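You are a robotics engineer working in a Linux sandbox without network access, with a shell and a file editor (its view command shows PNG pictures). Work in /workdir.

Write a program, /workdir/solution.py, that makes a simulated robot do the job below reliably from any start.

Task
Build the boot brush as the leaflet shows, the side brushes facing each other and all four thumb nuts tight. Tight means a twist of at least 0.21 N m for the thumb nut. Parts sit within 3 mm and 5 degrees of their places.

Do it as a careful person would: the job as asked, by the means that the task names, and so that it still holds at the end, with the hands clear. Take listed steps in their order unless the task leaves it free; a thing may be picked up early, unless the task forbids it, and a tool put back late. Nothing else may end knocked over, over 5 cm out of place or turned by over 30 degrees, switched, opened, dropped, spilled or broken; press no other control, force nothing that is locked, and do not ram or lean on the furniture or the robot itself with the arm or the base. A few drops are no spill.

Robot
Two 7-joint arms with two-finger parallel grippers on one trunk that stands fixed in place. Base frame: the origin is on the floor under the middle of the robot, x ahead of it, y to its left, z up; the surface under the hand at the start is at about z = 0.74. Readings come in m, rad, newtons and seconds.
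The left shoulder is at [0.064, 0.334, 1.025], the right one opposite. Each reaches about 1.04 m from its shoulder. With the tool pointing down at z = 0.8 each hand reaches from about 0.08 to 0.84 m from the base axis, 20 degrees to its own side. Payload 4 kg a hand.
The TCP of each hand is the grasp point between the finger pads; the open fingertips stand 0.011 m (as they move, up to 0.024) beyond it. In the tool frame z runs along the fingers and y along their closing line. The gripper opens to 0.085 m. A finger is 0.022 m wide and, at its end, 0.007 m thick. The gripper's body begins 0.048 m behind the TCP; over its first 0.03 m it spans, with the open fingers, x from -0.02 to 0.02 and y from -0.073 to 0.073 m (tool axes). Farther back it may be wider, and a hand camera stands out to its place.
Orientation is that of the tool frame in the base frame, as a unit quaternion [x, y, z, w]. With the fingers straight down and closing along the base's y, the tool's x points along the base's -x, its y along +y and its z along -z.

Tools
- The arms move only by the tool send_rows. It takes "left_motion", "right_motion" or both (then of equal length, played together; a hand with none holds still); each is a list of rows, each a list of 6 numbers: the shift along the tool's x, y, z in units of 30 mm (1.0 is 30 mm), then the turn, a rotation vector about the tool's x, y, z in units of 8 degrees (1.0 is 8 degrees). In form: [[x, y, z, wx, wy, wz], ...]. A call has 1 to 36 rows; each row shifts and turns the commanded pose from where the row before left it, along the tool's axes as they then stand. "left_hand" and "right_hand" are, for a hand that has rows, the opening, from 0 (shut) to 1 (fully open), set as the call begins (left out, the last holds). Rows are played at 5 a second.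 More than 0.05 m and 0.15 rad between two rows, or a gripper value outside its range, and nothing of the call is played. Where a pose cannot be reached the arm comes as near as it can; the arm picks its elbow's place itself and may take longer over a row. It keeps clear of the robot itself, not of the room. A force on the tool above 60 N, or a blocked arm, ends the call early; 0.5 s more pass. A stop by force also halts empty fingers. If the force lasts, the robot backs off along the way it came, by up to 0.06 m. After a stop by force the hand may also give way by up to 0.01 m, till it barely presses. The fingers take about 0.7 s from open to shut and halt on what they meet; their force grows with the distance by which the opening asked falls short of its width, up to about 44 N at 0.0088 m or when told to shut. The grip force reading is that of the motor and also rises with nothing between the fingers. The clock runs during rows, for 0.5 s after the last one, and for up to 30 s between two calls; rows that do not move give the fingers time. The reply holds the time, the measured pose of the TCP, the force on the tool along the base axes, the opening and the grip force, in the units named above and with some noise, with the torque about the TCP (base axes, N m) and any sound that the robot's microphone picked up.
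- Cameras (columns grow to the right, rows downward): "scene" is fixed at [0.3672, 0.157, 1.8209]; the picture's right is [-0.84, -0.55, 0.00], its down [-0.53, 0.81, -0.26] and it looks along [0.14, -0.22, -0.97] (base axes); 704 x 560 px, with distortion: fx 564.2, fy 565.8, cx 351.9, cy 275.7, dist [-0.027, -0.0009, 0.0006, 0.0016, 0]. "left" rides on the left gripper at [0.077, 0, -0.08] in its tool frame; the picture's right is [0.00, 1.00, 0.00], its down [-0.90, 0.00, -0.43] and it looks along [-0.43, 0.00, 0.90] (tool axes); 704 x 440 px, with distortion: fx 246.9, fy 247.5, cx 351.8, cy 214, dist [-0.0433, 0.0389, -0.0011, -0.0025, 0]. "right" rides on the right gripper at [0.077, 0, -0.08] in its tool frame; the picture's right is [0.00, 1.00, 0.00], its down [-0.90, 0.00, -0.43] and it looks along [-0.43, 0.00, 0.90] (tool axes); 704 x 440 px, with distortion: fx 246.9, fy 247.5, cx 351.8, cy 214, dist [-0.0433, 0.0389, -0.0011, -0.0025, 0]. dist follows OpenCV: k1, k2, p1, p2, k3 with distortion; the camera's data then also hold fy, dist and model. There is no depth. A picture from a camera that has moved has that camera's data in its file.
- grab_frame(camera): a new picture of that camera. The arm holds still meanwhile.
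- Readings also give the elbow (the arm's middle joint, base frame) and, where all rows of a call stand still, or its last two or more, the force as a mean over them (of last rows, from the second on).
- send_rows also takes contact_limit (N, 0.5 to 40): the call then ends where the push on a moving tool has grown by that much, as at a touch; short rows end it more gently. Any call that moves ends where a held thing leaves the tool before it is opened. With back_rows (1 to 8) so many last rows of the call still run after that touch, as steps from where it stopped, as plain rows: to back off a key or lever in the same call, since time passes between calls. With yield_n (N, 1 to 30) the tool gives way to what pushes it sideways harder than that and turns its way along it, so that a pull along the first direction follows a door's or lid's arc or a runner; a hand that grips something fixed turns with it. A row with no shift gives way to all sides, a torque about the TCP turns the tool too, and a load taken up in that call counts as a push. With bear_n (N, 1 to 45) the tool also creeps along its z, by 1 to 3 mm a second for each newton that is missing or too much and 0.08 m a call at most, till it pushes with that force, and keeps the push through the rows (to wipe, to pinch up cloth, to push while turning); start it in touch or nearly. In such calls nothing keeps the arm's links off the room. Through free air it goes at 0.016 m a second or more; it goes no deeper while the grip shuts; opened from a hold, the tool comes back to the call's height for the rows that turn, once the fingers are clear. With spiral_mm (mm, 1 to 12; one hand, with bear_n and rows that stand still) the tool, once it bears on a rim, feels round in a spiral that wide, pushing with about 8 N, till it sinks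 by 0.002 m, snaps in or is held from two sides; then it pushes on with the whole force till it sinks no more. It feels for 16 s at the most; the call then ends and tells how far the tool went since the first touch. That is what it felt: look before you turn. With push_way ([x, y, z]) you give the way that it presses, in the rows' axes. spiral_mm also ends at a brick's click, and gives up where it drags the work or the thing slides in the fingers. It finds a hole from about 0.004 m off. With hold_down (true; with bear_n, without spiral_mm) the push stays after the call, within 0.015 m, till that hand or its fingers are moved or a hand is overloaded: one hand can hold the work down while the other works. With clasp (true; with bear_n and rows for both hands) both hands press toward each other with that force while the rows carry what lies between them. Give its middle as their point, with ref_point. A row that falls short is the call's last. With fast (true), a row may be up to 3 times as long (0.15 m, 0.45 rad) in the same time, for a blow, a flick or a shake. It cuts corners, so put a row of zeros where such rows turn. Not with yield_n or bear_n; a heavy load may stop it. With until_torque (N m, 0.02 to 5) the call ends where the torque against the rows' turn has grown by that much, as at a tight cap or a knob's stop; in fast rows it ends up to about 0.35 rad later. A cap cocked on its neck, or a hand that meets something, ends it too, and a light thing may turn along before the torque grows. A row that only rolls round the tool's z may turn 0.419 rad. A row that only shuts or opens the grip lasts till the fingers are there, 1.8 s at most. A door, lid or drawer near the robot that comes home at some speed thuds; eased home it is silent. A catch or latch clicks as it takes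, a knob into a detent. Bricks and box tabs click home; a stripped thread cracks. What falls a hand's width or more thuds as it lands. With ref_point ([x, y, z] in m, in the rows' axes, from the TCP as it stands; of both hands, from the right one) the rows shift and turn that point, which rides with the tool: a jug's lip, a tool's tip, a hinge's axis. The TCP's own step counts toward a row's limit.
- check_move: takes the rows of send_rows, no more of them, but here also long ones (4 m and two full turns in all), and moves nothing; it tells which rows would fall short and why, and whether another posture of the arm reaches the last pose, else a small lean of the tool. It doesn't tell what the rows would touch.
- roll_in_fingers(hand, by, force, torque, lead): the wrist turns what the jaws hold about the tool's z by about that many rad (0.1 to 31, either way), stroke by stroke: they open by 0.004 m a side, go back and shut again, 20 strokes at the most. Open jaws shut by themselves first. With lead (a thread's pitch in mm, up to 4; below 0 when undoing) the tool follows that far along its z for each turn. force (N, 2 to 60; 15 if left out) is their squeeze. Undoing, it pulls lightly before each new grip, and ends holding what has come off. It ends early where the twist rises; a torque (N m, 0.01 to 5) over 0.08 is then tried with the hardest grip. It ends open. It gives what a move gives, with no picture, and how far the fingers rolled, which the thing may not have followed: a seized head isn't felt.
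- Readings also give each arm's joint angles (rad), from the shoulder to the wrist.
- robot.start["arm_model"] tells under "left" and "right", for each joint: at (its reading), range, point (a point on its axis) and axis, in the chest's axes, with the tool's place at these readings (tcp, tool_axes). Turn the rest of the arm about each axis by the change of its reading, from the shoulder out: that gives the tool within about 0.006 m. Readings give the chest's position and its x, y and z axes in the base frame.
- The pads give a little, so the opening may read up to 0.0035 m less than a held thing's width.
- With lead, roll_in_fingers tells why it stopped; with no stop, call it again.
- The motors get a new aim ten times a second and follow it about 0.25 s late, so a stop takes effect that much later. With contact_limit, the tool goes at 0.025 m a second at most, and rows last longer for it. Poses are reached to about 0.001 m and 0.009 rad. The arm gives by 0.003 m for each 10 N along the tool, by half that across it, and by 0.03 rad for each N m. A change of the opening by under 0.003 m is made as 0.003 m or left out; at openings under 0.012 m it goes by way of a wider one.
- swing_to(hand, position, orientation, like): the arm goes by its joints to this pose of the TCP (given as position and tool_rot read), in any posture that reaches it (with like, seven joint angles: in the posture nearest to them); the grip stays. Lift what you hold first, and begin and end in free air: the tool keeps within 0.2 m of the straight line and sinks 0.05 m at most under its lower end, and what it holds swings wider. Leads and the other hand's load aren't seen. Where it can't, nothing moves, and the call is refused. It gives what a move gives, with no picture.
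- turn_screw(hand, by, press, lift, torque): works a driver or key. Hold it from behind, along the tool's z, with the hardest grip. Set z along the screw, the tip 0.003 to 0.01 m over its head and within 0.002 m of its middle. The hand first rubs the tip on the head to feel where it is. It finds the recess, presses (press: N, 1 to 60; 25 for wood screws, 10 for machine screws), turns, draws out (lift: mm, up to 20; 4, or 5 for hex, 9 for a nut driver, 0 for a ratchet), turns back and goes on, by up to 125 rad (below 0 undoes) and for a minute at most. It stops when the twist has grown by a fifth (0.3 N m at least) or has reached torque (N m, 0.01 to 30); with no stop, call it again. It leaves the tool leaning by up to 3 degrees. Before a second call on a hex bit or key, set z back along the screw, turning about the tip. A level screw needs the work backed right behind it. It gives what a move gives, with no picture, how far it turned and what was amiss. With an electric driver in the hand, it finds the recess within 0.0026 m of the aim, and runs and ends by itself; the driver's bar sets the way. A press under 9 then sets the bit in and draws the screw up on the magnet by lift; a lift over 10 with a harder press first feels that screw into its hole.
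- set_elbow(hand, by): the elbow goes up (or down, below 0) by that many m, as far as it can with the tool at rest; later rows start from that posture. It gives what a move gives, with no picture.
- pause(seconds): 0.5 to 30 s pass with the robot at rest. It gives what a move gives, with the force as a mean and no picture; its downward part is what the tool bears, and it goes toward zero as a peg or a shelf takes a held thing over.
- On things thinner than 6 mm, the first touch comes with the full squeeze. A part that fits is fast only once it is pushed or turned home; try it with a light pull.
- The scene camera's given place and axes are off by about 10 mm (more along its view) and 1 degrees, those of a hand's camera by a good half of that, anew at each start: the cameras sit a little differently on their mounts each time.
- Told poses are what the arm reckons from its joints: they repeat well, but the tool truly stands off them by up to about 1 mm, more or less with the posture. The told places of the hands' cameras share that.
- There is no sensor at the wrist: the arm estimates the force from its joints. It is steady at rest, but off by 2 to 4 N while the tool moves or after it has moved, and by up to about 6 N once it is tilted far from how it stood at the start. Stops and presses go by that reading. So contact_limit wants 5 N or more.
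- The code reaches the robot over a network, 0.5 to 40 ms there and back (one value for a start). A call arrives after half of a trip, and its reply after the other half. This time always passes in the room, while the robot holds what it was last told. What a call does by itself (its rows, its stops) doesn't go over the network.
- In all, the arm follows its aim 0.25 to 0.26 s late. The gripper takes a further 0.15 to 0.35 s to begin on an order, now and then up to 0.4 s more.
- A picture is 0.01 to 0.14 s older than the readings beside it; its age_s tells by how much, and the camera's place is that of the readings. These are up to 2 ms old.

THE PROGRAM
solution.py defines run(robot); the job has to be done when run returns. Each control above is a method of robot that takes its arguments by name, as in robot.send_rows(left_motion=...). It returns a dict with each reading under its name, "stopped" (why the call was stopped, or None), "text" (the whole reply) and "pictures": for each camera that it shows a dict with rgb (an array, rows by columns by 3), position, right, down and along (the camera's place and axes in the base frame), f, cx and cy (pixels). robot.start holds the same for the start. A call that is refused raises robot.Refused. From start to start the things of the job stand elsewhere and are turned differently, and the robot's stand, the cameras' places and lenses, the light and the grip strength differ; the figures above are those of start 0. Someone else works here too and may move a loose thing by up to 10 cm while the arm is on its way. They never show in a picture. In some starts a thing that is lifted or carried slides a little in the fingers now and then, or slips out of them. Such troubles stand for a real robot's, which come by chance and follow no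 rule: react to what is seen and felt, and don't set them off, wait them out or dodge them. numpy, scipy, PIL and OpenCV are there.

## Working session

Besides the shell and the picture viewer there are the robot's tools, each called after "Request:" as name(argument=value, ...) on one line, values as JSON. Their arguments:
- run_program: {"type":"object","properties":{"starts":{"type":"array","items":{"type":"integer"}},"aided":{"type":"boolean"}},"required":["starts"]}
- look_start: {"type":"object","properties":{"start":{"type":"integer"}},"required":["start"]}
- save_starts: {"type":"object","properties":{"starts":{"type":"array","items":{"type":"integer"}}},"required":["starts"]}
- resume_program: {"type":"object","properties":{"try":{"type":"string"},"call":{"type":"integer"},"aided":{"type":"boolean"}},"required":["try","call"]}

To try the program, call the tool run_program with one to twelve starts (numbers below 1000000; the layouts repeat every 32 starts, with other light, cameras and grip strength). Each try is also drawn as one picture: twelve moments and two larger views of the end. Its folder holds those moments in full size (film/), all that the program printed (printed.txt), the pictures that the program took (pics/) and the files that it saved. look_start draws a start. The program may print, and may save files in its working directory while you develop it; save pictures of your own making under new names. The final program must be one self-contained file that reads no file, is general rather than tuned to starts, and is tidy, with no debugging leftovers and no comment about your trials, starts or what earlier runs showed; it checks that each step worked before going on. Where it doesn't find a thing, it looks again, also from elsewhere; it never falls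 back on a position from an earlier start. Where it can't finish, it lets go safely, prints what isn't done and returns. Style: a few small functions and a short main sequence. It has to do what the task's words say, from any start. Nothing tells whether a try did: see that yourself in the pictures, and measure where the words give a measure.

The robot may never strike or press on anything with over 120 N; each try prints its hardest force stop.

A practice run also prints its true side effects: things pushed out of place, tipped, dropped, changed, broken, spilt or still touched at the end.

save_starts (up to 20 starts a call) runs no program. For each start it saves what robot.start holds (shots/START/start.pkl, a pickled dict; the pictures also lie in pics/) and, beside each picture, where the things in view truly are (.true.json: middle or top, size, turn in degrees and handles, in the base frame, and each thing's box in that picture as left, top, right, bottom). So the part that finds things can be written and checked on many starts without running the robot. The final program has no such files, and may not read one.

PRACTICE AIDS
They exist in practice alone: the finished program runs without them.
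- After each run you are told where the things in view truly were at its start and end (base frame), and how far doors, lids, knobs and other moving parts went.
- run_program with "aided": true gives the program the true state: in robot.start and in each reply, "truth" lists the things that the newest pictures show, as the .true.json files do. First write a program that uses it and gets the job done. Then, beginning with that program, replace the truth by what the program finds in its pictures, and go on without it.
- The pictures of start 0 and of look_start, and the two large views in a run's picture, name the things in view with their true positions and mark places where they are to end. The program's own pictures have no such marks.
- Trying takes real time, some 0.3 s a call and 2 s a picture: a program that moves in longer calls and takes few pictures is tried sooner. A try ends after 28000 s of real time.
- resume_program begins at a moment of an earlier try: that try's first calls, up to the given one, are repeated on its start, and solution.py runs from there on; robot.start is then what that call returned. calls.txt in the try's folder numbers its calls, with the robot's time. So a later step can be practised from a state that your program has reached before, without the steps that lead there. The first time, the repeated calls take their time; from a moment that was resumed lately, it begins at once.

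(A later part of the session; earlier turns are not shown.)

View /workdir/pics/m0.png

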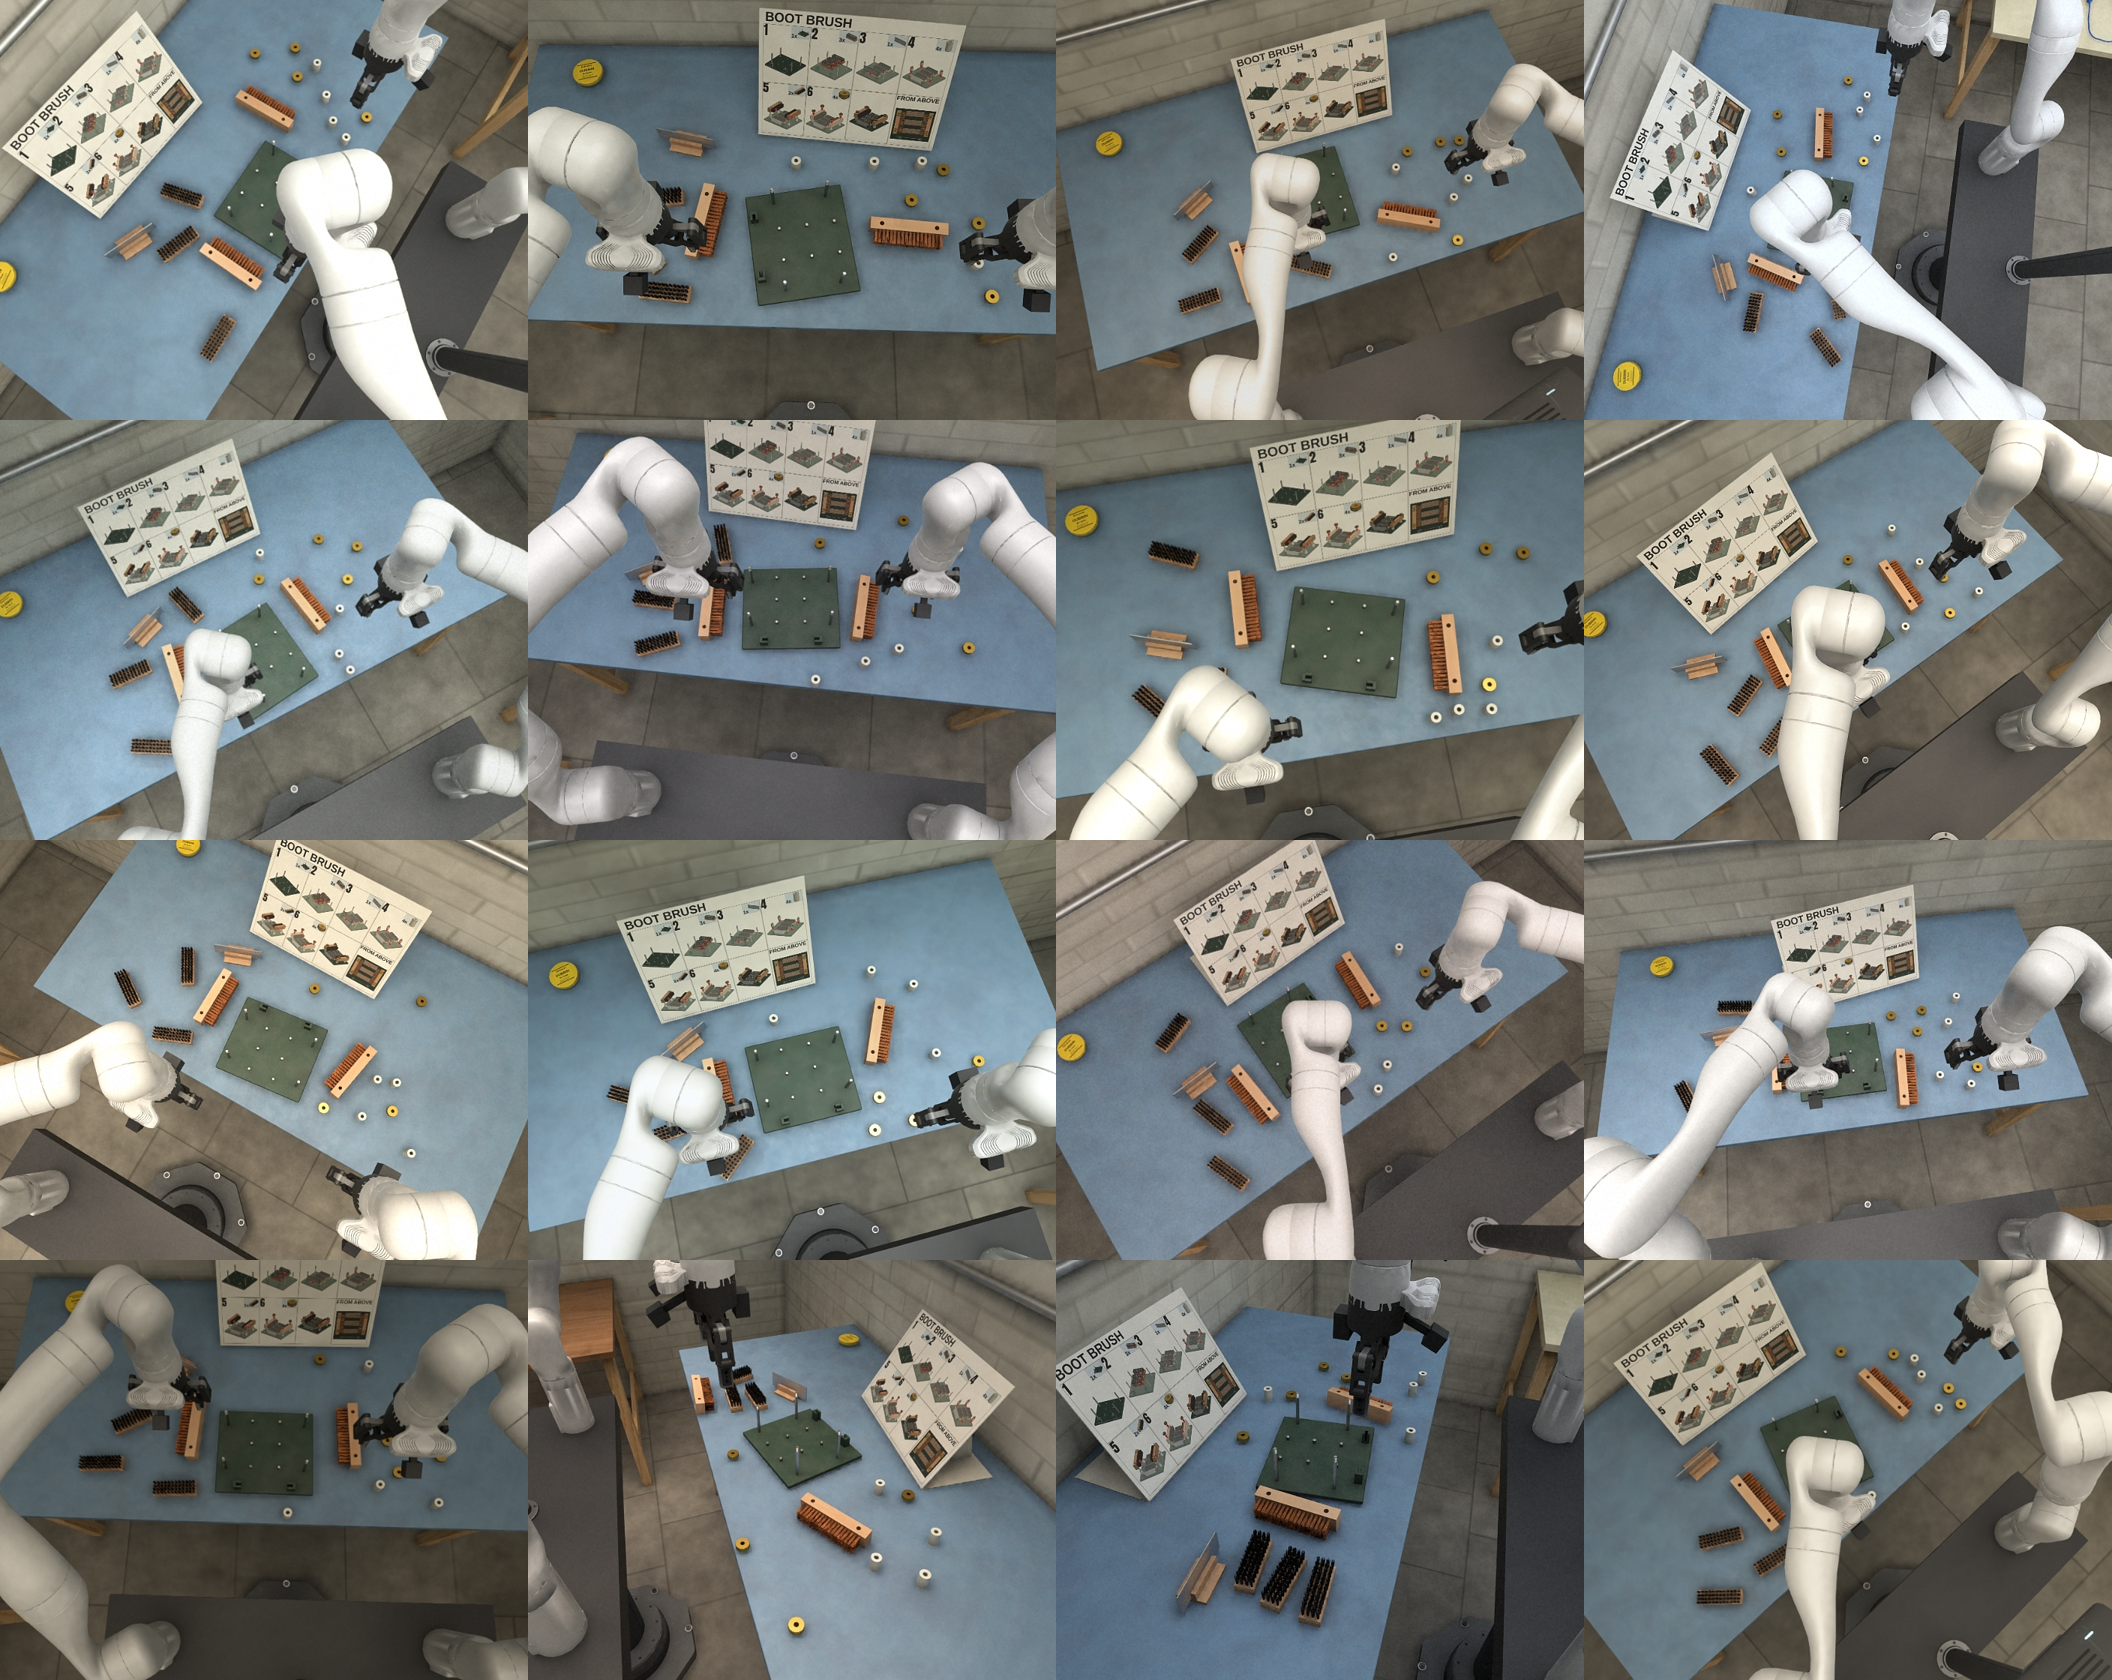

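```bash
mkdir -p /workdir/dev; cd /workdir; cat > dev/explib.py <<'EOF'
import numpy as np, pickle
from scipy.spatial.transform import Rotation as Rot
np.set_printoptions(precision=4, suppress=True, linewidth=200)
DOWN = np.diag([-1., 1, -1])
def Rz(a): return Rot.from_rotvec([0,0,a]).as_matrix()
def ori(yaw=0, tilt=0):
    # yaw about z (deg), tilt: fingers lean toward +x (deg) before yaw
    return Rz(np.radians(yaw)) @ Rot.from_rotvec([0,-np.radians(tilt),0]).as_matrix() @ DOWN
class Arm:
    def __init__(s, robot, name, st):
        s.r=robot; s.n=name; s.st=st
    @property
    def p(s): return np.array(s.st['last'][s.n+'_position'])
    @property
    def R(s): return Rot.from_quat(s.st['last'][s.n+'_tool_rot']).as_matrix()
    def rows(s,p,R,step=0.04,astep=0.14):
        p0,R0=s.p,s.R
        rv=Rot.from_matrix(R0.T@R).as_rotvec()
        n=int(max(1,np.ceil(np.linalg.norm(p-p0)/step),np.ceil(np.linalg.norm(rv)/astep)))
        out=[];Rc=R0
        for i in range(n):
            out.append([float(v) for v in np.r_[Rc.T@(p-p0)/n/0.03, rv/n/np.radians(8)]])
            Rc=Rc@Rot.from_rotvec(rv/n).as_matrix()
        return out
    def send(s,rows,hand=None,**kw):
        if hand is not None: kw[s.n+'_hand']=hand
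        kw[s.n+'_motion']=rows
        r=s.r.send_rows(**kw); s.st['last']=r
        return r
    def go(s,p,R=None,hand=None,step=0.04,**kw):
        p=np.array(p,float)
        if R is None: R=s.R
        rows=s.rows(p,R,step)
        for i in range(0,len(rows),36):
            r=s.send(rows[i:i+36],hand,**kw)
        print(s.n,'go',p,'err',(s.p-p)*1000,np.degrees(Rot.from_matrix(s.R@R.T).as_rotvec()),'F',r[s.n+'_force'],'w',r[s.n+'_width'],r['stopped'],'t',r['time'])
        return r
    def snap(s,name=None):
        r=s.r.grab_frame(camera=s.n)
        if name: pickle.dump(r,open(name+'.pkl','wb'))
        return r
    def cam_at(s,c,R,**kw):
        return s.go(np.array(c)-R@np.array([0.077,0,-0.08]),R,**kw)
def mk(robot):
    st={'last':robot.start}
    return Arm(robot,'left',st),Arm(robot,'right',st)
EOF
cat dev/explib.py > solution.py; cat >> solution.py <<'EOF'
def run(robot):
    L,R=mk(robot)
    r=L.go([0.40,0.35,1.1],ori(0))
    print(r.keys()); print(r['text']); print({k:v.keys() for k,v in r['pictures'].items()})
    r=robot.grab_frame(camera='scene'); print(r.keys()); print(r['text'])
    R.go([0.55,-0.1,1.05],ori(0))
    R.snap()
    for y in (0.08,-0.03,-0.14):
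        for x,z in ((0.78,0.98),(0.76,0.9)):
            R.go([x,y,z],ori(0,40))
            R.snap()
    R.go([0.55,-0.1,1.0],ori(0))
    R.go([0.52,-0.1,0.88],ori(0))
    R.snap()
EOF
```

```text
(no output)
```

Request:
look_start(start=14)

```text
time: 0.0
left_position: [0.4438, 0.12, 1.0489]
left_tool_rot: [0.0, 1.0, 0.001, -0.001]
left_force: [0.0, 0.0, 0.0]
left_torque: [0.0, 0.0, 0.0]
left_width: 0.0852
left_grasp_force: 0.0
left_joint angles: [0.112, 0.372, -0.564, 1.452, 0.199, 1.377, 2.457]
left_elbow: [0.2091, 0.3201, 1.418]
right_position: [0.4703, -0.2719, 1.0418]
right_tool_rot: [0.0, 1.0, 0.001, 0.0]
right_force: [0.0, 0.0, 0.0]
right_torque: [0.0, 0.0, 0.0]
right_width: 0.0852
right_grasp_force: 0.1
right_joint angles: [-0.653, 0.567, -1.304, 1.534, 0.548, 1.459, 2.468]
right_elbow: [0.2301, -0.4719, 1.3831]
chest position: [-0.0002, -0.0, 1.0249]
chest axes: [[1.0, 0.0004, 0.0], [-0.0004, 1.0, 0.0], [0.0, 0.0, 1.0]]
pictures: runs/003_start14/pics/000_scene.png, runs/003_start14/pics/000_right.png, runs/003_start14/pics/000_left.png
```

Request:
run_program(starts=[0])

```text
start 0: the program ran to its end; ended at 20 s after 19 calls; force stops 0; side effects: none; picture: runs/004_start0/film.png
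truly, at the start (base frame, m): boot brush base middle [0.501, -0.104, 0.79], turned -89.0 degrees; sole brush middle [0.426, 0.264, 0.759], turned -88.0 degrees; sole brush middle [0.708, 0.025, 0.759], turned -165.0 degrees; sole brush middle [0.64, 0.133, 0.759], turned -108.0 degrees; mud bar middle [0.741, 0.193, 0.771], turned -111.0 degrees; side brush middle [0.496, 0.093, 0.76], turned -90.0 degrees; side brush middle [0.662, -0.306, 0.76], turned -89.0 degrees; post spacer middle [0.544, -0.424, 0.757], turned 162.0 degrees; post spacer middle [0.435, -0.346, 0.757], turned -158.0 degrees; post spacer middle [0.489, -0.369, 0.757], turned 11.0 degrees; post spacer middle [0.618, -0.495, 0.757], turned 11.0 degrees; thumb nut middle [0.646, -0.438, 0.748], turned 176.0 degrees; thumb nut middle [0.787, -0.433, 0.748], turned -120.0 degrees; thumb nut middle [0.701, -0.514, 0.748], turned -31.0 degrees; thumb nut middle [0.419, -0.438, 0.748], turned 122.0 degrees
truly, at the end (base frame, m): boot brush base middle [0.501, -0.104, 0.79], turned -89.0 degrees; sole brush middle [0.426, 0.264, 0.759], turned -88.0 degrees; sole brush middle [0.708, 0.025, 0.759], turned -165.0 degrees; sole brush middle [0.64, 0.133, 0.759], turned -108.0 degrees; mud bar middle [0.741, 0.193, 0.771], turned -111.0 degrees; side brush middle [0.496, 0.093, 0.76], turned -90.0 degrees; side brush middle [0.662, -0.306, 0.76], turned -89.0 degrees; post spacer middle [0.544, -0.424, 0.757], turned 162.0 degrees; post spacer middle [0.435, -0.346, 0.757], turned -158.0 degrees; post spacer middle [0.489, -0.369, 0.757], turned 11.0 degrees; post spacer middle [0.618, -0.495, 0.757], turned 11.0 degrees; thumb nut middle [0.646, -0.438, 0.748], turned 176.0 degrees; thumb nut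 middle [0.787, -0.433, 0.748], turned -120.0 degrees; thumb nut middle [0.701, -0.514, 0.748], turned -31.0 degrees; thumb nut middle [0.419, -0.438, 0.748], turned 122.0 degrees; bar block middle [0.741, 0.193, 0.753], turned -21.0 degrees
left go [0.4  0.35 1.1 ] err [ 0.3  0.2 -1.1] [-0.1146  0.      0.1146] F [-0.5, -0.6, 1.3] w 0.0851 None t 3.8
dict_keys(['stopped', 'text', 'time', 'left_position', 'left_tool_rot', 'left_force', 'left_torque', 'left_width', 'left_grasp_force', 'left_joint angles', 'left_elbow', 'right_position', 'right_tool_rot', 'right_force', 'right_torque', 'right_width', 'right_grasp_force', 'right_joint angles', 'right_elbow', "left joints allow a turn about the tool's z of", 'chest position', 'chest axes', 'pictures'])
time: 3.8
left_position: [0.4003, 0.3502, 1.0989]
left_tool_rot: [-0.001, 1.0, -0.001, 0.0]
left_force: [-0.5, -0.6, 1.3]
left_torque: [0.0, -0.21, 0.01]
left_width: 0.0851
left_grasp_force: 0.0
left_joint angles: [-0.935, 0.157, -1.011, 1.595, 0.133, 1.463, 3.056]
left_elbow: [0.0892, 0.3842, 1.4411]
right_position: [0.4343, -0.3272, 1.0629]
right_tool_rot: [0.0, 1.0, 0.0, 0.0]
right_force: [0.1, 0.0, 0.0]
right_torque: [-0.02, -0.09, -0.11]
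right_width: 0.0851
right_grasp_force: 0.0
right_joint angles: [-0.929, 0.635, -1.618, 1.599, 0.634, 1.576, 2.445]
right_elbow: [0.197, -0.5329, 1.367]
left joints allow a turn about the tool's z of: [0.0, -6.109]
chest position: [0.0001, -0.0001, 1.0248]
chest axes: [[1.0, 0.0, 0.0], [0.0, 1.0, 0.0], [0.0, 0.0, 1.0]]
{}
dict_keys(['stopped', 'text', 'taken', 'pictures'])
taken
right go [ 0.55 -0.1   1.05] err [ 0.  -0.4  1.1] [0. 0. 0.] F [-2.6, 0.9, -0.7] w 0.0851 None t 6.5
right go [0.78 0.08 0.98] err [ 1.2 -0.3  0.8] [-0.0392  0.0142  0.1077] F [-2.5, -0.5, 1.5] w 0.0851 None t 9.3
right go [0.76 0.08 0.9 ] err [-0.2  1.7 -0.1] [-0.0392 -0.1327  0.1077] F [-1.7, -1.3, 0.7] w 0.0851 None t 11.2
right go [ 0.78 -0.03  0.98] err [-1.1 -0.3 -1.4] [ 0.3331  0.2297 -0.2448] F [-2.0, -1.5, 0.4] w 0.0851 None t 12.7
right go [ 0.76 -0.03  0.9 ] err [0.2 0.3 0.2] [-0.1762 -0.1327 -0.1861] F [-1.8, -2.4, 2.0] w 0.0851 None t 14.0
right go [ 0.78 -0.14  0.98] err [ 0.  -0.6  0.8] [-0.1861 -0.2403  0.1762] F [-1.9, -1.1, 0.8] w 0.0851 None t 15.4
right go [ 0.76 -0.14  0.9 ] err [ 0.   0.4 -0.6] [0.1761 0.0142 0.186 ] F [-1.9, -1.6, 1.7] w 0.0851 None t 16.6
right go [ 0.55 -0.1   1.  ] err [0.6 0.5 1. ] [ 0.1146 -0.1146 -0.2292] F [-1.3, -1.5, -0.1] w 0.0851 None t 18.4
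right go [ 0.52 -0.1   0.88] err [-1.2 -0.2  0.2] [-0.2292  0.1146 -0.2292] F [-0.1, -0.2, 0.5] w 0.0851 None t 19.9
```

View /workdir/runs/003_start14/pics/000_scene.png

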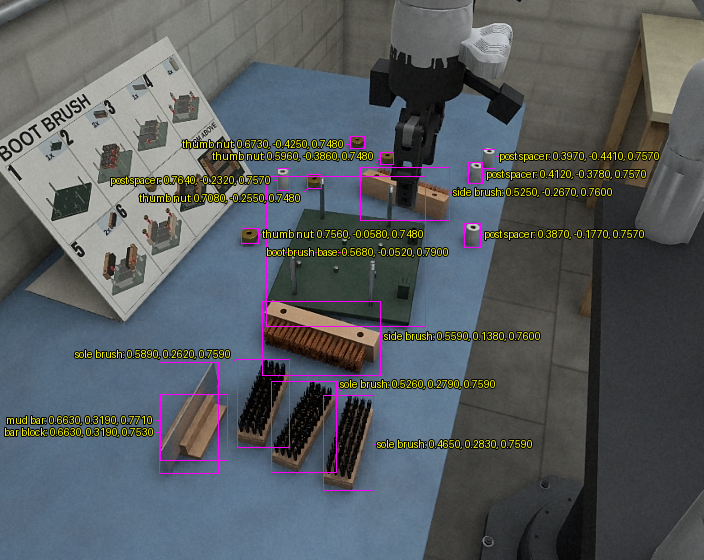

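```bash
cd /workdir; ls -R runs/004_start0; cat runs/004_start0/calls.txt; python3 -c "
from PIL import Image
import glob
fs=sorted(glob.glob('runs/004_start0/pics/*right.png'))[2:8]
W=Image.new('RGB',(704*2,440*3))
for i,f in enumerate(fs): W.paste(Image.open(f).rotate(180),(704*(i%2),440*(i//2)))
W.save('pics/a.png')"
```

```text
runs/004_start0:
calls.txt
film
film.png
pics
printed.txt
solution.py

runs/004_start0/film:
00_0s.png
01_0s.png
02_4s.png
03_4s.png
04_4s.png
05_9s.png
06_9s.png
07_15s.png
08_15s.png
09_15s.png
10_20s.png
11_20s.png

runs/004_start0/pics:
000_left.json
000_left.png
000_right.json
000_right.png
000_scene.json
000_scene.png
002_scene.json
002_scene.png
004_right.json
004_right.png
007_right.json
007_right.png
009_right.json
009_right.png
011_right.json
011_right.png
013_right.json
013_right.png
016_right.json
016_right.png
018_right.json
018_right.png
021_right.json
021_right.png
1 3.8 s send_rows
2 3.8 s grab_frame
3 6.5 s send_rows
4 6.5 s grab_frame
5 9.3 s send_rows
6 9.3 s grab_frame
7 11.2 s send_rows
8 11.2 s grab_frame
9 12.7 s send_rows
10 12.7 s grab_frame
11 14.0 s send_rows
12 14.0 s grab_frame
13 15.4 s send_rows
14 15.4 s grab_frame
15 16.6 s send_rows
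16 16.6 s grab_frame
17 18.4 s send_rows
18 19.9 s send_rows
19 19.9 s grab_frame
```

View /workdir/pics/a.png

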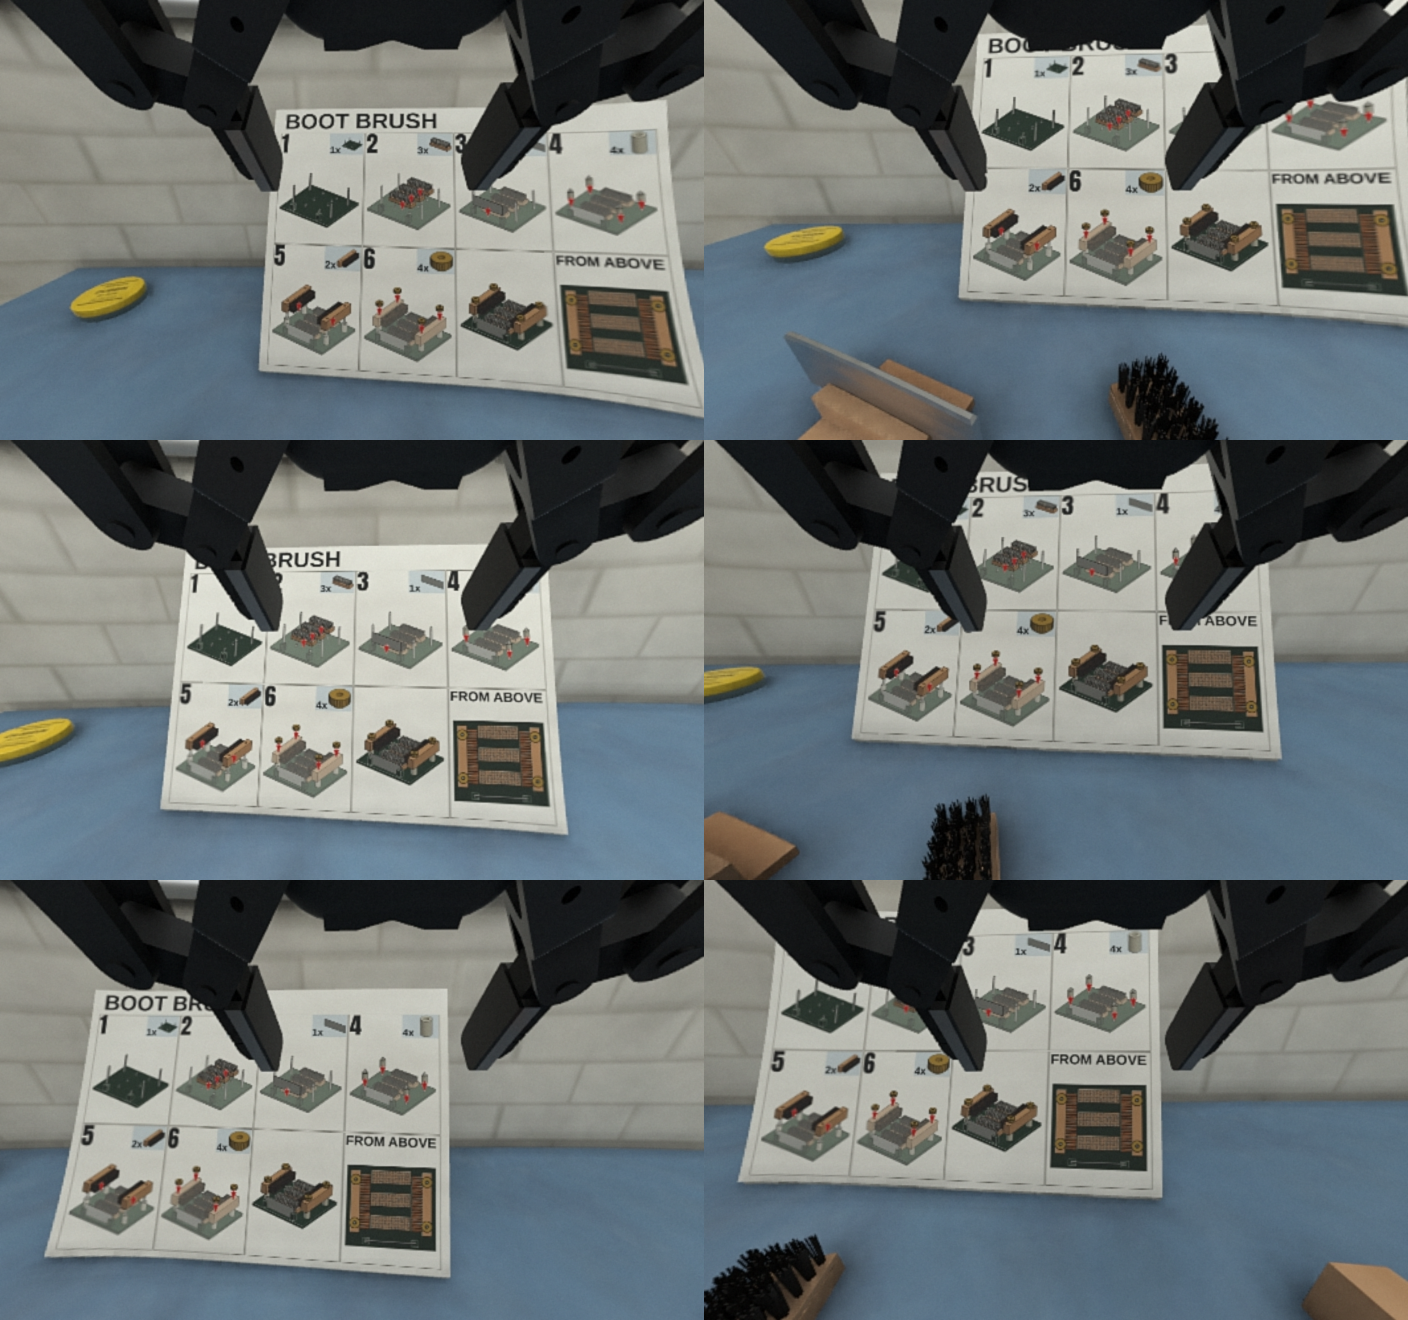

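```bash
cd /workdir; python3 -c "
from PIL import Image
Image.open('runs/004_start0/pics/021_right.png').resize((1408,880),Image.LANCZOS).save('pics/a.png')"; cat runs/004_start0/pics/021_right.json
```

```text
{"position": [0.4424, -0.0995, 0.9604], "right": [0.0046, 1.0, -0.0053], "down": [0.9033, -0.0019, 0.4289], "along": [0.4288, -0.0067, -0.9033], "f": 246.9, "cx": 351.8, "cy": 214.0, "fy": 247.5, "dist": [-0.0433, 0.0389, -0.0011, -0.0025, 0], "model": "radial", "age_s": 0.034}
```

View /workdir/pics/a.png

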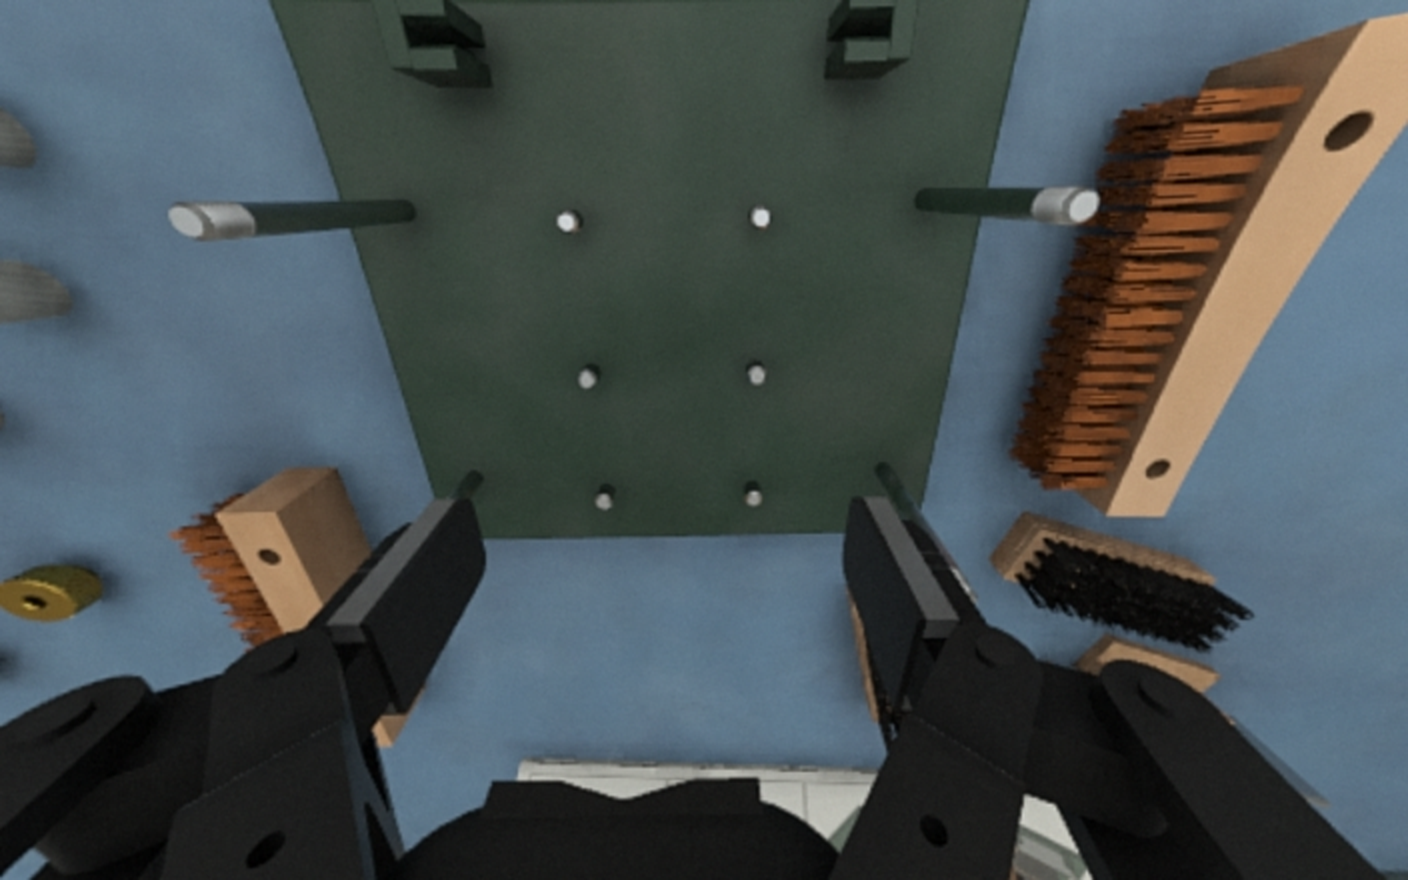

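```bash
cd /workdir; cat >> dev/explib.py <<'EOF'
def look(A,target,dist,yaw,tilt,name=None,off=(0,0)):
    R=ori(yaw,tilt)
    al=R@np.array([-0.43,0,0.903])
    dn=R@np.array([-0.903,0,-0.43]); rt=R@np.array([0,1.,0])
    c=np.array(target)-al*dist-dn*off[1]-rt*off[0]
    A.cam_at(c,R)
    print('   q',A.st['last'][A.n+'_joint angles'],'tcp',A.p)
    r=A.snap(); A.st.setdefault('pics',[]).append((name,A.n,A.p,A.R,r['pictures'][A.n]))
def dump(A): pickle.dump(A.st['pics'],open('pics.pkl','wb'))
EOF
cat dev/explib.py > solution.py; cat >> solution.py <<'EOF'
def run(robot):
    L,R=mk(robot)
    L.go([0.40,0.40,1.1],ori(20))
    B=np.array([0.501,-0.104,0.76])
    for yaw,tilt,d in [(0,-25,0.33),(0,0,0.3),(0,20,0.33),(45,0,0.3),(90,-25,0.28),(90,0,0.3),(90,20,0.33),(135,0,0.3),(180,0,0.3),(180,-25,0.28),(90,0,0.3),(0,0,0.3),(-30,0,0.3)]:
        look(R,B,d,yaw,tilt,'base',(0,-0.03))
    # holders close
    for t,yaw,tilt in [((0.41,-0.168,0.77),0,-25),((0.41,-0.168,0.77),90,0),((0.41,-0.04,0.77),90,-25),((0.41,-0.04,0.77),90,10),((0.41,-0.04,0.77),0,0)]:
        R.go(R.p*[1,1,0]+[0,0,max(R.p[2],0.9)])
        look(R,t,0.19,yaw,tilt,'holder',(0,-0.02))
    R.go([0.5,-0.3,0.95],ori(0))
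    for t,yaw,tilt in [((0.419,-0.438,0.75),0,-25),((0.419,-0.438,0.75),0,10),((0.435,-0.346,0.77),0,-25),((0.435,-0.346,0.77),0,10)]:
        look(R,t,0.16,yaw,tilt,'small',(0,0))
    R.go([0.4,-0.4,1.05],ori(0))
    for t,yaw,tilt,d in [((0.426,0.264,0.76),0,-25,.17),((0.426,0.264,0.76),0,20,.17),((0.426,0.264,0.76),-90,20,.18),((0.426,0.264,0.76),-90,-25,.17),
        ((0.496,0.093,0.77),-90,-25,.2),((0.496,0.093,0.77),-90,20,.22),((0.496,0.093,0.77),0,0,.22),
        ((0.741,0.193,0.77),-21,-25,.19),((0.741,0.193,0.77),-21,20,.19),((0.741,0.193,0.77),-111,10,.2),((0.741,0.193,0.77),-111,-25,.2)]:
        L.go(L.p*[1,1,0]+[0,0,max(L.p[2],0.92)])
        look(L,t,d,yaw,tilt,'left',(0,0))
    L.go([0.40,0.40,1.1],ori(0))
    dump(L)
EOF
```

```text
(no output)
```

Request:
run_program(starts=[0], aided=true)

```text
start 0: the program ran to its end; ended at 85 s after 86 calls; force stops 0; side effects: none; picture: runs/005_start0/film.png
truly, at the start (base frame, m): boot brush base middle [0.501, -0.104, 0.79], turned -89.0 degrees; sole brush middle [0.426, 0.264, 0.759], turned -88.0 degrees; sole brush middle [0.708, 0.025, 0.759], turned -165.0 degrees; sole brush middle [0.64, 0.133, 0.759], turned -108.0 degrees; mud bar middle [0.741, 0.193, 0.771], turned -111.0 degrees; side brush middle [0.496, 0.093, 0.76], turned -90.0 degrees; side brush middle [0.662, -0.306, 0.76], turned -89.0 degrees; post spacer middle [0.544, -0.424, 0.757], turned 162.0 degrees; post spacer middle [0.435, -0.346, 0.757], turned -158.0 degrees; post spacer middle [0.489, -0.369, 0.757], turned 11.0 degrees; post spacer middle [0.618, -0.495, 0.757], turned 11.0 degrees; thumb nut middle [0.646, -0.438, 0.748], turned 176.0 degrees; thumb nut middle [0.787, -0.433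, 0.748], turned -120.0 degrees; thumb nut middle [0.701, -0.514, 0.748], turned -31.0 degrees; thumb nut middle [0.419, -0.438, 0.748], turned 122.0 degrees
truly, at the end (base frame, m): boot brush base middle [0.501, -0.104, 0.79], turned -89.0 degrees; sole brush middle [0.426, 0.264, 0.759], turned -88.0 degrees; sole brush middle [0.708, 0.025, 0.759], turned -165.0 degrees; sole brush middle [0.64, 0.133, 0.759], turned -108.0 degrees; mud bar middle [0.741, 0.193, 0.771], turned -111.0 degrees; side brush middle [0.496, 0.093, 0.76], turned -90.0 degrees; side brush middle [0.662, -0.306, 0.76], turned -89.0 degrees; post spacer middle [0.544, -0.424, 0.757], turned 162.0 degrees; post spacer middle [0.435, -0.346, 0.757], turned -158.0 degrees; post spacer middle [0.489, -0.369, 0.757], turned 11.0 degrees; post spacer middle [0.618, -0.495, 0.757], turned 11.0 degrees; thumb nut middle [0.646, -0.438, 0.748], turned 176.0 degrees; thumb nut middle [0.787, -0.433, 0.748], turned -120.0 degrees; thumb nut middle [0.701, -0.514, 0.748], turned -31.0 degrees; thumb nut middle [0.419, -0.438, 0.748], turned 122.0 degrees

   q [-0.176, 1.292, -1.496, 1.861, 1.283, 1.852, 3.058] tcp [0.4258 0.2301 0.8252]
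left go [0.4258 0.2301 0.92  ] err [ -1.2  -1.6 -18.8] [0. 0. 0.] F [0.5, 0.0, -2.4] w 0.0851 None t 65.2
left go [0.496  0.0586 0.865 ] err [-62.     144.1586  30.1219] [-0.3466 -0.4215  0.4044] F [-0.3, 1.3, -1.8] w 0.0851 None t 66.0
   q [-0.113, 1.264, -1.662, 1.726, 1.227, 2.039, 3.063] tcp [0.434  0.2028 0.8951]
left go [0.434  0.2028 0.92  ] err [ -2.    0.4 -12.9] [-0.1576 -0.159  -0.0351] F [1.0, 1.6, 0.5] w 0.0851 None t 66.7
left go [0.496  0.1501 0.8755] err [-55.2     44.0773  25.3156] [37.4169 -0.4639  1.1713] F [-0.9, 1.0, 0.2] w 0.0851 None t 67.6
   q [-0.164, 1.321, -1.799, 1.74, 1.272, 2.051, 3.06] tcp [0.4408 0.1942 0.9008]
left go [0.4408 0.1942 0.92  ] err [-1.6 -0.7 -9.6] [-0.4096 -0.4161  0.0157] F [0.3, 1.1, -1.3] w 0.0851 None t 68.3
left go [0.4784 0.093  0.8887] err [-0.2   0.5  -0.66] [ 0.1146  0.3438 -0.1146] F [-0.3, 0.5, 1.0] w 0.0851 None t 71.2
   q [-0.162, 1.082, -1.452, 1.593, 1.075, 1.459, 1.77] tcp [0.4782 0.0935 0.888 ]
left go [0.4782 0.0935 0.92  ] err [ 0.  -0.2  0.6] [-0.1149  0.0002 -0.1142] F [0.5, 0.8, -2.3] w 0.0851 None t 71.9
left go [0.7732 0.1807 0.855 ] err [-105.5521  -29.558    23.2231] [-1.6009 -8.9482  7.4059] F [-0.4, 0.6, -1.0] w 0.0851 None t 75.0
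   q [0.276, 1.372, -1.243, 0.056, 1.225, 2.032, 3.042] tcp [0.6676 0.1511 0.8782]
left go [0.6676 0.1511 0.92  ] err [  0.3   1.4 -37.6] [-0.1258 -0.0995  0.0127] F [-1.5, 1.4, -1.9] w 0.0851 None t 75.8
left go [0.7076 0.2058 0.8544] err [0.0618 0.1936 0.3598] [-0.1269 -0.0127 -0.2022] F [2.1, -0.3, -0.8] w 0.0851 None t 78.0
   q [-0.403, 1.23, -1.388, 1.365, 1.393, 1.173, 2.552] tcp [0.7077 0.206  0.8548]
left go [0.7077 0.206  0.92  ] err [-0.2 -1.   0.5] [ 0.0207  0.1109 -0.0038] F [2.3, -1.1, -1.8] w 0.0851 None t 78.9
left go [0.7504 0.2176 0.8675] err [-32.0366  -8.7833  38.7912] [-7.7764 -3.357  68.2668] F [1.2, -0.9, -0.8] w 0.0851 None t 80.6
   q [-0.34, 1.452, -1.927, 1.159, 1.655, 1.637, 3.067] tcp [0.7184 0.2088 0.9063]
left go [0.7184 0.2088 0.92  ] err [-0.3  2.6 -4.1] [0.194  0.0777 0.533 ] F [0.8, -0.7, -0.9] w 0.0851 None t 81.3
left go [0.7287 0.1609 0.865 ] err [-10.587   50.0765  51.1219] [-43.7117 -12.085   65.0056] F [1.1, -0.9, -1.7] w 0.0851 None t 82.0
   q [-0.356, 1.395, -1.85, 1.148, 1.573, 1.588, 3.063] tcp [0.7181 0.211  0.9161]
left go [0.4 0.4 1.1] err [-0.6 -0.2 -0.8] [ 0.     -0.2292  0.2292] F [1.9, 1.2, -1.6] w 0.0851 None t 84.7
```

```bash
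cd /workdir; ls runs/005_start0 runs/005_start0/*.pkl; head -60 runs/005_start0/printed.txt | cut -c1-170; cat > dev/mont.py <<'EOF'
import sys,pickle,numpy as np,cv2
from PIL import Image
def mont(ims,cols,out,sc=1.0,labels=None):
    ims=[cv2.resize(np.ascontiguousarray(i),None,fx=sc,fy=sc,interpolation=cv2.INTER_AREA if sc<1 else cv2.INTER_CUBIC) if sc!=1 else np.array(i) for i in ims]
    h=max(i.shape[0] for i in ims); w=max(i.shape[1] for i in ims)
    rows=(len(ims)+cols-1)//cols
    W=np.zeros((rows*h,cols*w,3),np.uint8)
    for k,i in enumerate(ims):
        if i.ndim==2: i=np.dstack([i]*3)
        i=np.ascontiguousarray(i)
        if labels is not None: cv2.putText(i,str(labels[k]),(4,16),0,0.55,(255,255,0),1,cv2.LINE_AA)
        W[(k//cols)*h:(k//cols)*h+i.shape[0],(k%cols)*w:(k%cols)*w+i.shape[1]]=i
    Image.fromarray(W).save(out)
EOF
python3 -c "
import sys; sys.path.insert(0,'dev')
from mont import *
P=pickle.load(open('runs/005_start0/pics.pkl','rb'))
mont([p[4]['rgb'] for p in P[:18]],3,'pics/a.png',0.85,range(18))
mont([p[4]['rgb'] for p in P[18:]],3,'pics/b.png',0.85,range(18,40))
"
```

```text
runs/005_start0/pics.pkl

runs/005_start0:
calls.txt
film
film.png
pics
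pics.pkl
printed.txt
solution.py
left go [0.4 0.4 1.1] err [ 0.2 -0.2 -1. ] [-0.2257 -0.0398 -0.077 ] F [0.3, -0.8, -1.9] w 0.0851 None t 2.8
right go [ 0.5643 -0.104   0.9852] err [-0.2108  0.5     0.5634] [ 0.1119 -0.0419 -0.0248] F [-0.9, 1.6, -2.0] w 0.0851 None t 6.7
   q [0.265, 1.052, -0.38, 0.452, 0.127, 2.056, 2.655] tcp [ 0.5641 -0.1035  0.9858]
right go [ 0.4761 -0.104   0.9638] err [ 0.01 -0.2  -0.5 ] [-0.1146 -0.1146 -0.1146] F [-0.3, 0.7, -0.3] w 0.0851 None t 8.4
   q [0.227, 0.497, -0.415, 1.524, 0.215, 1.164, 2.456] tcp [ 0.4761 -0.1042  0.9633]
right go [ 0.3865 -0.104   0.964 ] err [-0.4012 -0.1     0.1662] [0.2257 0.077  0.0398] F [-2.1, -0.7, 0.4] w 0.0851 None t 9.6
   q [0.522, 0.162, -0.307, 2.047, 0.449, 0.745, 2.019] tcp [ 0.3861 -0.1041  0.9642]
right go [ 0.4834 -0.1216  0.9638] err [1.014 0.614 0.   ] [-0.1496  0.062   0.134 ] F [-2.3, -0.2, -0.6] w 0.0851 None t 11.6
   q [-0.059, 0.611, -0.859, 1.51, 0.476, 1.244, 3.061] tcp [ 0.4844 -0.121   0.9638]
right go [ 0.501  -0.0403  0.9352] err [ -7.3    -27.8152   8.7695] [  8.1893  -3.5945 -15.4617] F [-1.5, -0.5, -0.1] w 0.0851 None t 13.2
   q [0.15, 1.216, -1.637, 1.192, 1.281, 2.047, 3.056] tcp [ 0.4937 -0.0681  0.944 ]
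right go [ 0.501  -0.1289  0.9638] err [ -7.9   55.51 -18.5 ] [-15.2425  -0.4076 -14.5089] F [-1.1, 0.2, 0.6] w 0.0851 None t 14.0
   q [0.12, 1.229, -1.682, 1.232, 1.297, 2.047, 3.06] tcp [ 0.4931 -0.0734  0.9453]
right go [ 0.501  -0.2185  0.964 ] err [ -8.1    106.5988 -14.1338] [-25.7775   1.5056 -11.3659] F [-1.7, 0.6, 1.0] w 0.0851 None t 14.9
   q [-0.063, 1.316, -1.929, 1.438, 1.36, 2.047, 3.054] tcp [ 0.4929 -0.1119  0.9499]
right go [ 0.5186 -0.1216  0.9638] err [-25.914  10.014 -14.   ] [ -5.4638  -2.9024 -55.8366] F [-1.3, 0.5, 0.9] w 0.0851 None t 15.6
   q [-0.061, 1.316, -1.927, 1.438, 1.36, 2.049, 3.063] tcp [ 0.4927 -0.1116  0.9498]
right go [ 0.5259 -0.104   0.9638] err [-34.21  -8.2  -13.7 ] [  -4.3195   -5.2357 -100.7873] F [-1.7, 0.4, 1.3] w 0.0851 None t 16.4
   q [-0.063, 1.316, -1.927, 1.442, 1.358, 2.049, 3.06] tcp [ 0.4917 -0.1122  0.9501]
right go [ 0.4373 -0.104   0.9352] err [53.1152 -8.     13.8695] [ 18.1684  13.0321 -98.9012] F [-2.1, 0.6, 0.1] w 0.0851 None t 17.1
   q [-0.068, 1.318, -1.93, 1.459, 1.36, 2.042, 3.058] tcp [ 0.4904 -0.112   0.9491]
right go [ 0.501  -0.1289  0.9638] err [-10.7   16.91 -14.8 ] [ -5.4378  -0.8928 -10.3075] F [-2.1, 0.6, 0.1] w 0.0851 None t 17.8
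   q [-0.066, 1.318, -1.93, 1.459, 1.36, 2.042, 3.058] tcp [ 0.4903 -0.112   0.949 ]
right go [ 0.4761 -0.104   0.9638] err [-0.59 -0.1   0.2 ] [-0.1146 -0.2292  0.1146] F [-1.4, -0.2, -1.7] w 0.0851 None t 20.3
   q [-0.194, 0.997, -1.567, 1.508, 1.0, 1.602, 1.82] tcp [ 0.4755 -0.1041  0.964 ]
right go [ 0.4794 -0.0915  0.9638] err [0.2727 0.045  0.6   ] [-0.1917  0.17   -0.0178] F [-1.5, -0.2, -0.6] w 0.0851 None t 21.7
   q [-0.152, 0.941, -1.459, 1.466, 0.93, 1.545, 1.351] tcp [ 0.4797 -0.0915  0.9644]
right go [ 0.4797 -0.0915  0.9644] err [-0.2  0.1  0.3] [ 0.1108 -0.0295  0.1106] F [-1.4, 0.0, -0.6] w 0.0851 None t 22.4
right go [ 0.4644 -0.168   0.8551] err [-0.4419  0.1    -0.8387] [ 0.4473  0.4055 -0.0992] F [-0.4, 1.3, 0.4] w 0.0851 None t 23.9
   q [-0.267, 1.314, -1.48, 1.356, 0.904, 1.74, 2.04] tcp [ 0.464  -0.1679  0.8543]
right go [ 0.464  -0.1679  0.9   ] err [0.1 0.3 0.7] [ 0.0504 -0.4482  0.2218] F [-0.5, 1.5, -1.1] w 0.0851 None t 24.8
right go [ 0.41   -0.1546  0.8702] err [ 0.5   0.34 -0.57] [-0.3242  0.3242 -0.1621] F [-0.5, -0.1, 0.1] w 0.0851 None t 27.7
   q [-0.3, 1.319, -1.798, 1.918, 1.25, 1.696, 3.044] tcp [ 0.4105 -0.1543  0.8696]
right go [ 0.4105 -0.1543  0.9   ] err [-0.3  0.1  0.4] [ 0.0814 -0.0807  0.1621] F [-2.0, 1.2, -0.3] w 0.0851 None t 28.4
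right go [0.41   0.0144 0.8551] err [ 0.5    -0.2419 -0.6387] [-0.339   0.1057 -0.2726] F [-0.8, -0.4, -0.6] w 0.0851 None t 30.0
   q [0.438, 1.337, -1.478, 1.21, 1.285, 2.009, 3.065] tcp [0.4105 0.0142 0.8545]
right go [0.4105 0.0142 0.9   ] err [ -1.3  -0.6 -19.8] [ 0.5089 -0.4756  0.1063] F [-1.1, -0.1, 0.5] w 0.0851 None t 30.9
right go [ 0.41   -0.0442  0.871 ] err [-0.4     0.4373 -0.2681] [0.3009 0.0736 0.0878] F [-0.6, 0.5, -0.1] w 0.0851 None t 32.4
   q [-0.147, 1.365, -1.806, 1.841, 1.335, 1.562, 2.976] tcp [ 0.4096 -0.0438  0.8707]
right go [ 0.4096 -0.0438  0.9   ] err [ 0.  -0.7  0.3] [-0.2351  0.0879 -0.0732] F [-1.1, 0.0, -0.9] w 0.0851 None t 33.1
right go [ 0.4234 -0.04    0.8702] err [ 1.44  0.2  -0.27] [-0.1146  0.     -0.3438] F [-1.0, 0.1, -0.2] w 0.0851 None t 36.0
   q [-0.03, 1.166, -1.536, 1.674, 1.171, 1.501, 1.513] tcp [ 0.4248 -0.0398  0.8699]
right go [ 0.5  -0.3   0.95] err [-0.4  0.3  0.5] [ 0.     -0.1146  0.    ] F [-0.6, 1.2, -0.8] w 0.0851 None t 38.2
right go [ 0.4537 -0.438   0.805 ] err [ 0.7179 -0.9     0.0267] [ 0.2486 -0.0419  0.0623] F [-0.6, 1.6, -1.3] w 0.0851 None t 39.9
   q [-0.799, 1.353, -1.412, 1.484, 1.07, 1.78, 2.482] tcp [ 0.4544 -0.4389  0.805 ]
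right go [ 0.4159 -0.438   0.8149] err [0.0214 0.     0.3757] [-0.2483 -0.0983  0.2084] F [-0.5, -0.8, 1.0] w 0.0851 None t 41.6
   q [-1.183, 1.255, -1.618, 2.213, 1.443, 1.332, 2.1] tcp [ 0.4159 -0.438   0.8153]
right go [ 0.4697 -0.346   0.825 ] err [ 0.7179  0.3    -0.8733] [0.0496 0.5425 0.2238] F [-0.2, 1.5, -0.9] w 0.0851 None t 43.1
   q [-0.609, 1.323, -1.417, 1.445, 0.984, 1.766, 2.33] tcp [ 0.4704 -0.3457  0.8241]
right go [ 0.4319 -0.346   0.8349] err [-0.7786  0.3     0.0757] [-0.1883 -0.4407 -0.4765] F [0.1, -0.6, -0.9] w 0.0851 None t 44.6
   q [-0.913, 1.127, -1.583, 2.206, 1.381, 1.274, 1.834] tcp [ 0.4311 -0.3457  0.835 ]
right go [ 0.4  -0.4   1.05] err [ 0.1 -0.4  0.3] [0.3438 0.     0.4584] F [-2.0, 0.9, 0.9] w 0.0851 None t 46.3
left go [0.3998 0.3996 1.0992] err [0.  0.1 0.1] [0. 0. 0.] F [1.8, 0.4, 0.1] w 0.0851 None t 47.0
left go [0.4606 0.264  0.825 ] err [0.5987 0.3    0.1255] [ 0.2237 -0.1785 -0.0496] F [-0.3, 1.8, -1.3] w 0.0851 None t 49.9
   q [-0.049, 0.829, -0.297, 1.497, 0.143, 1.271, 2.868] tcp [0.4612 0.2643 0.8251]
left go [0.4612 0.2643 0.92  ] err [ 0.2 -0.1 -0.1] [0. 0. 0.] F [0.4, 1.8, -1.3] w 0.0851 None t 51.8
left go [0.4045 0.264  0.8304] err [-0.8229  0.1    -0.0107] [-0.1327  0.077   0.0929] F [2.3, 1.7, -0.2] w 0.0851 None t 54.1
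   q [0.466, 0.356, 0.253, 2.466, 0.593, -0.01, 2.304] tcp [0.4037 0.2641 0.8304]
left go [0.4037 0.2641 0.92  ] err [ 1.1 -0.5 -0.1] [ 0.2456 -0.1127 -0.0731] F [1.5, -0.1, -2.9] w 0.0851 None t 55.2
left go [0.426  0.2926 0.8374] err [-5.5    -6.0062 14.1746] [-0.0394  0.1532 14.9061] F [2.2, 0.3, -0.3] w 0.0851 None t 60.0
```

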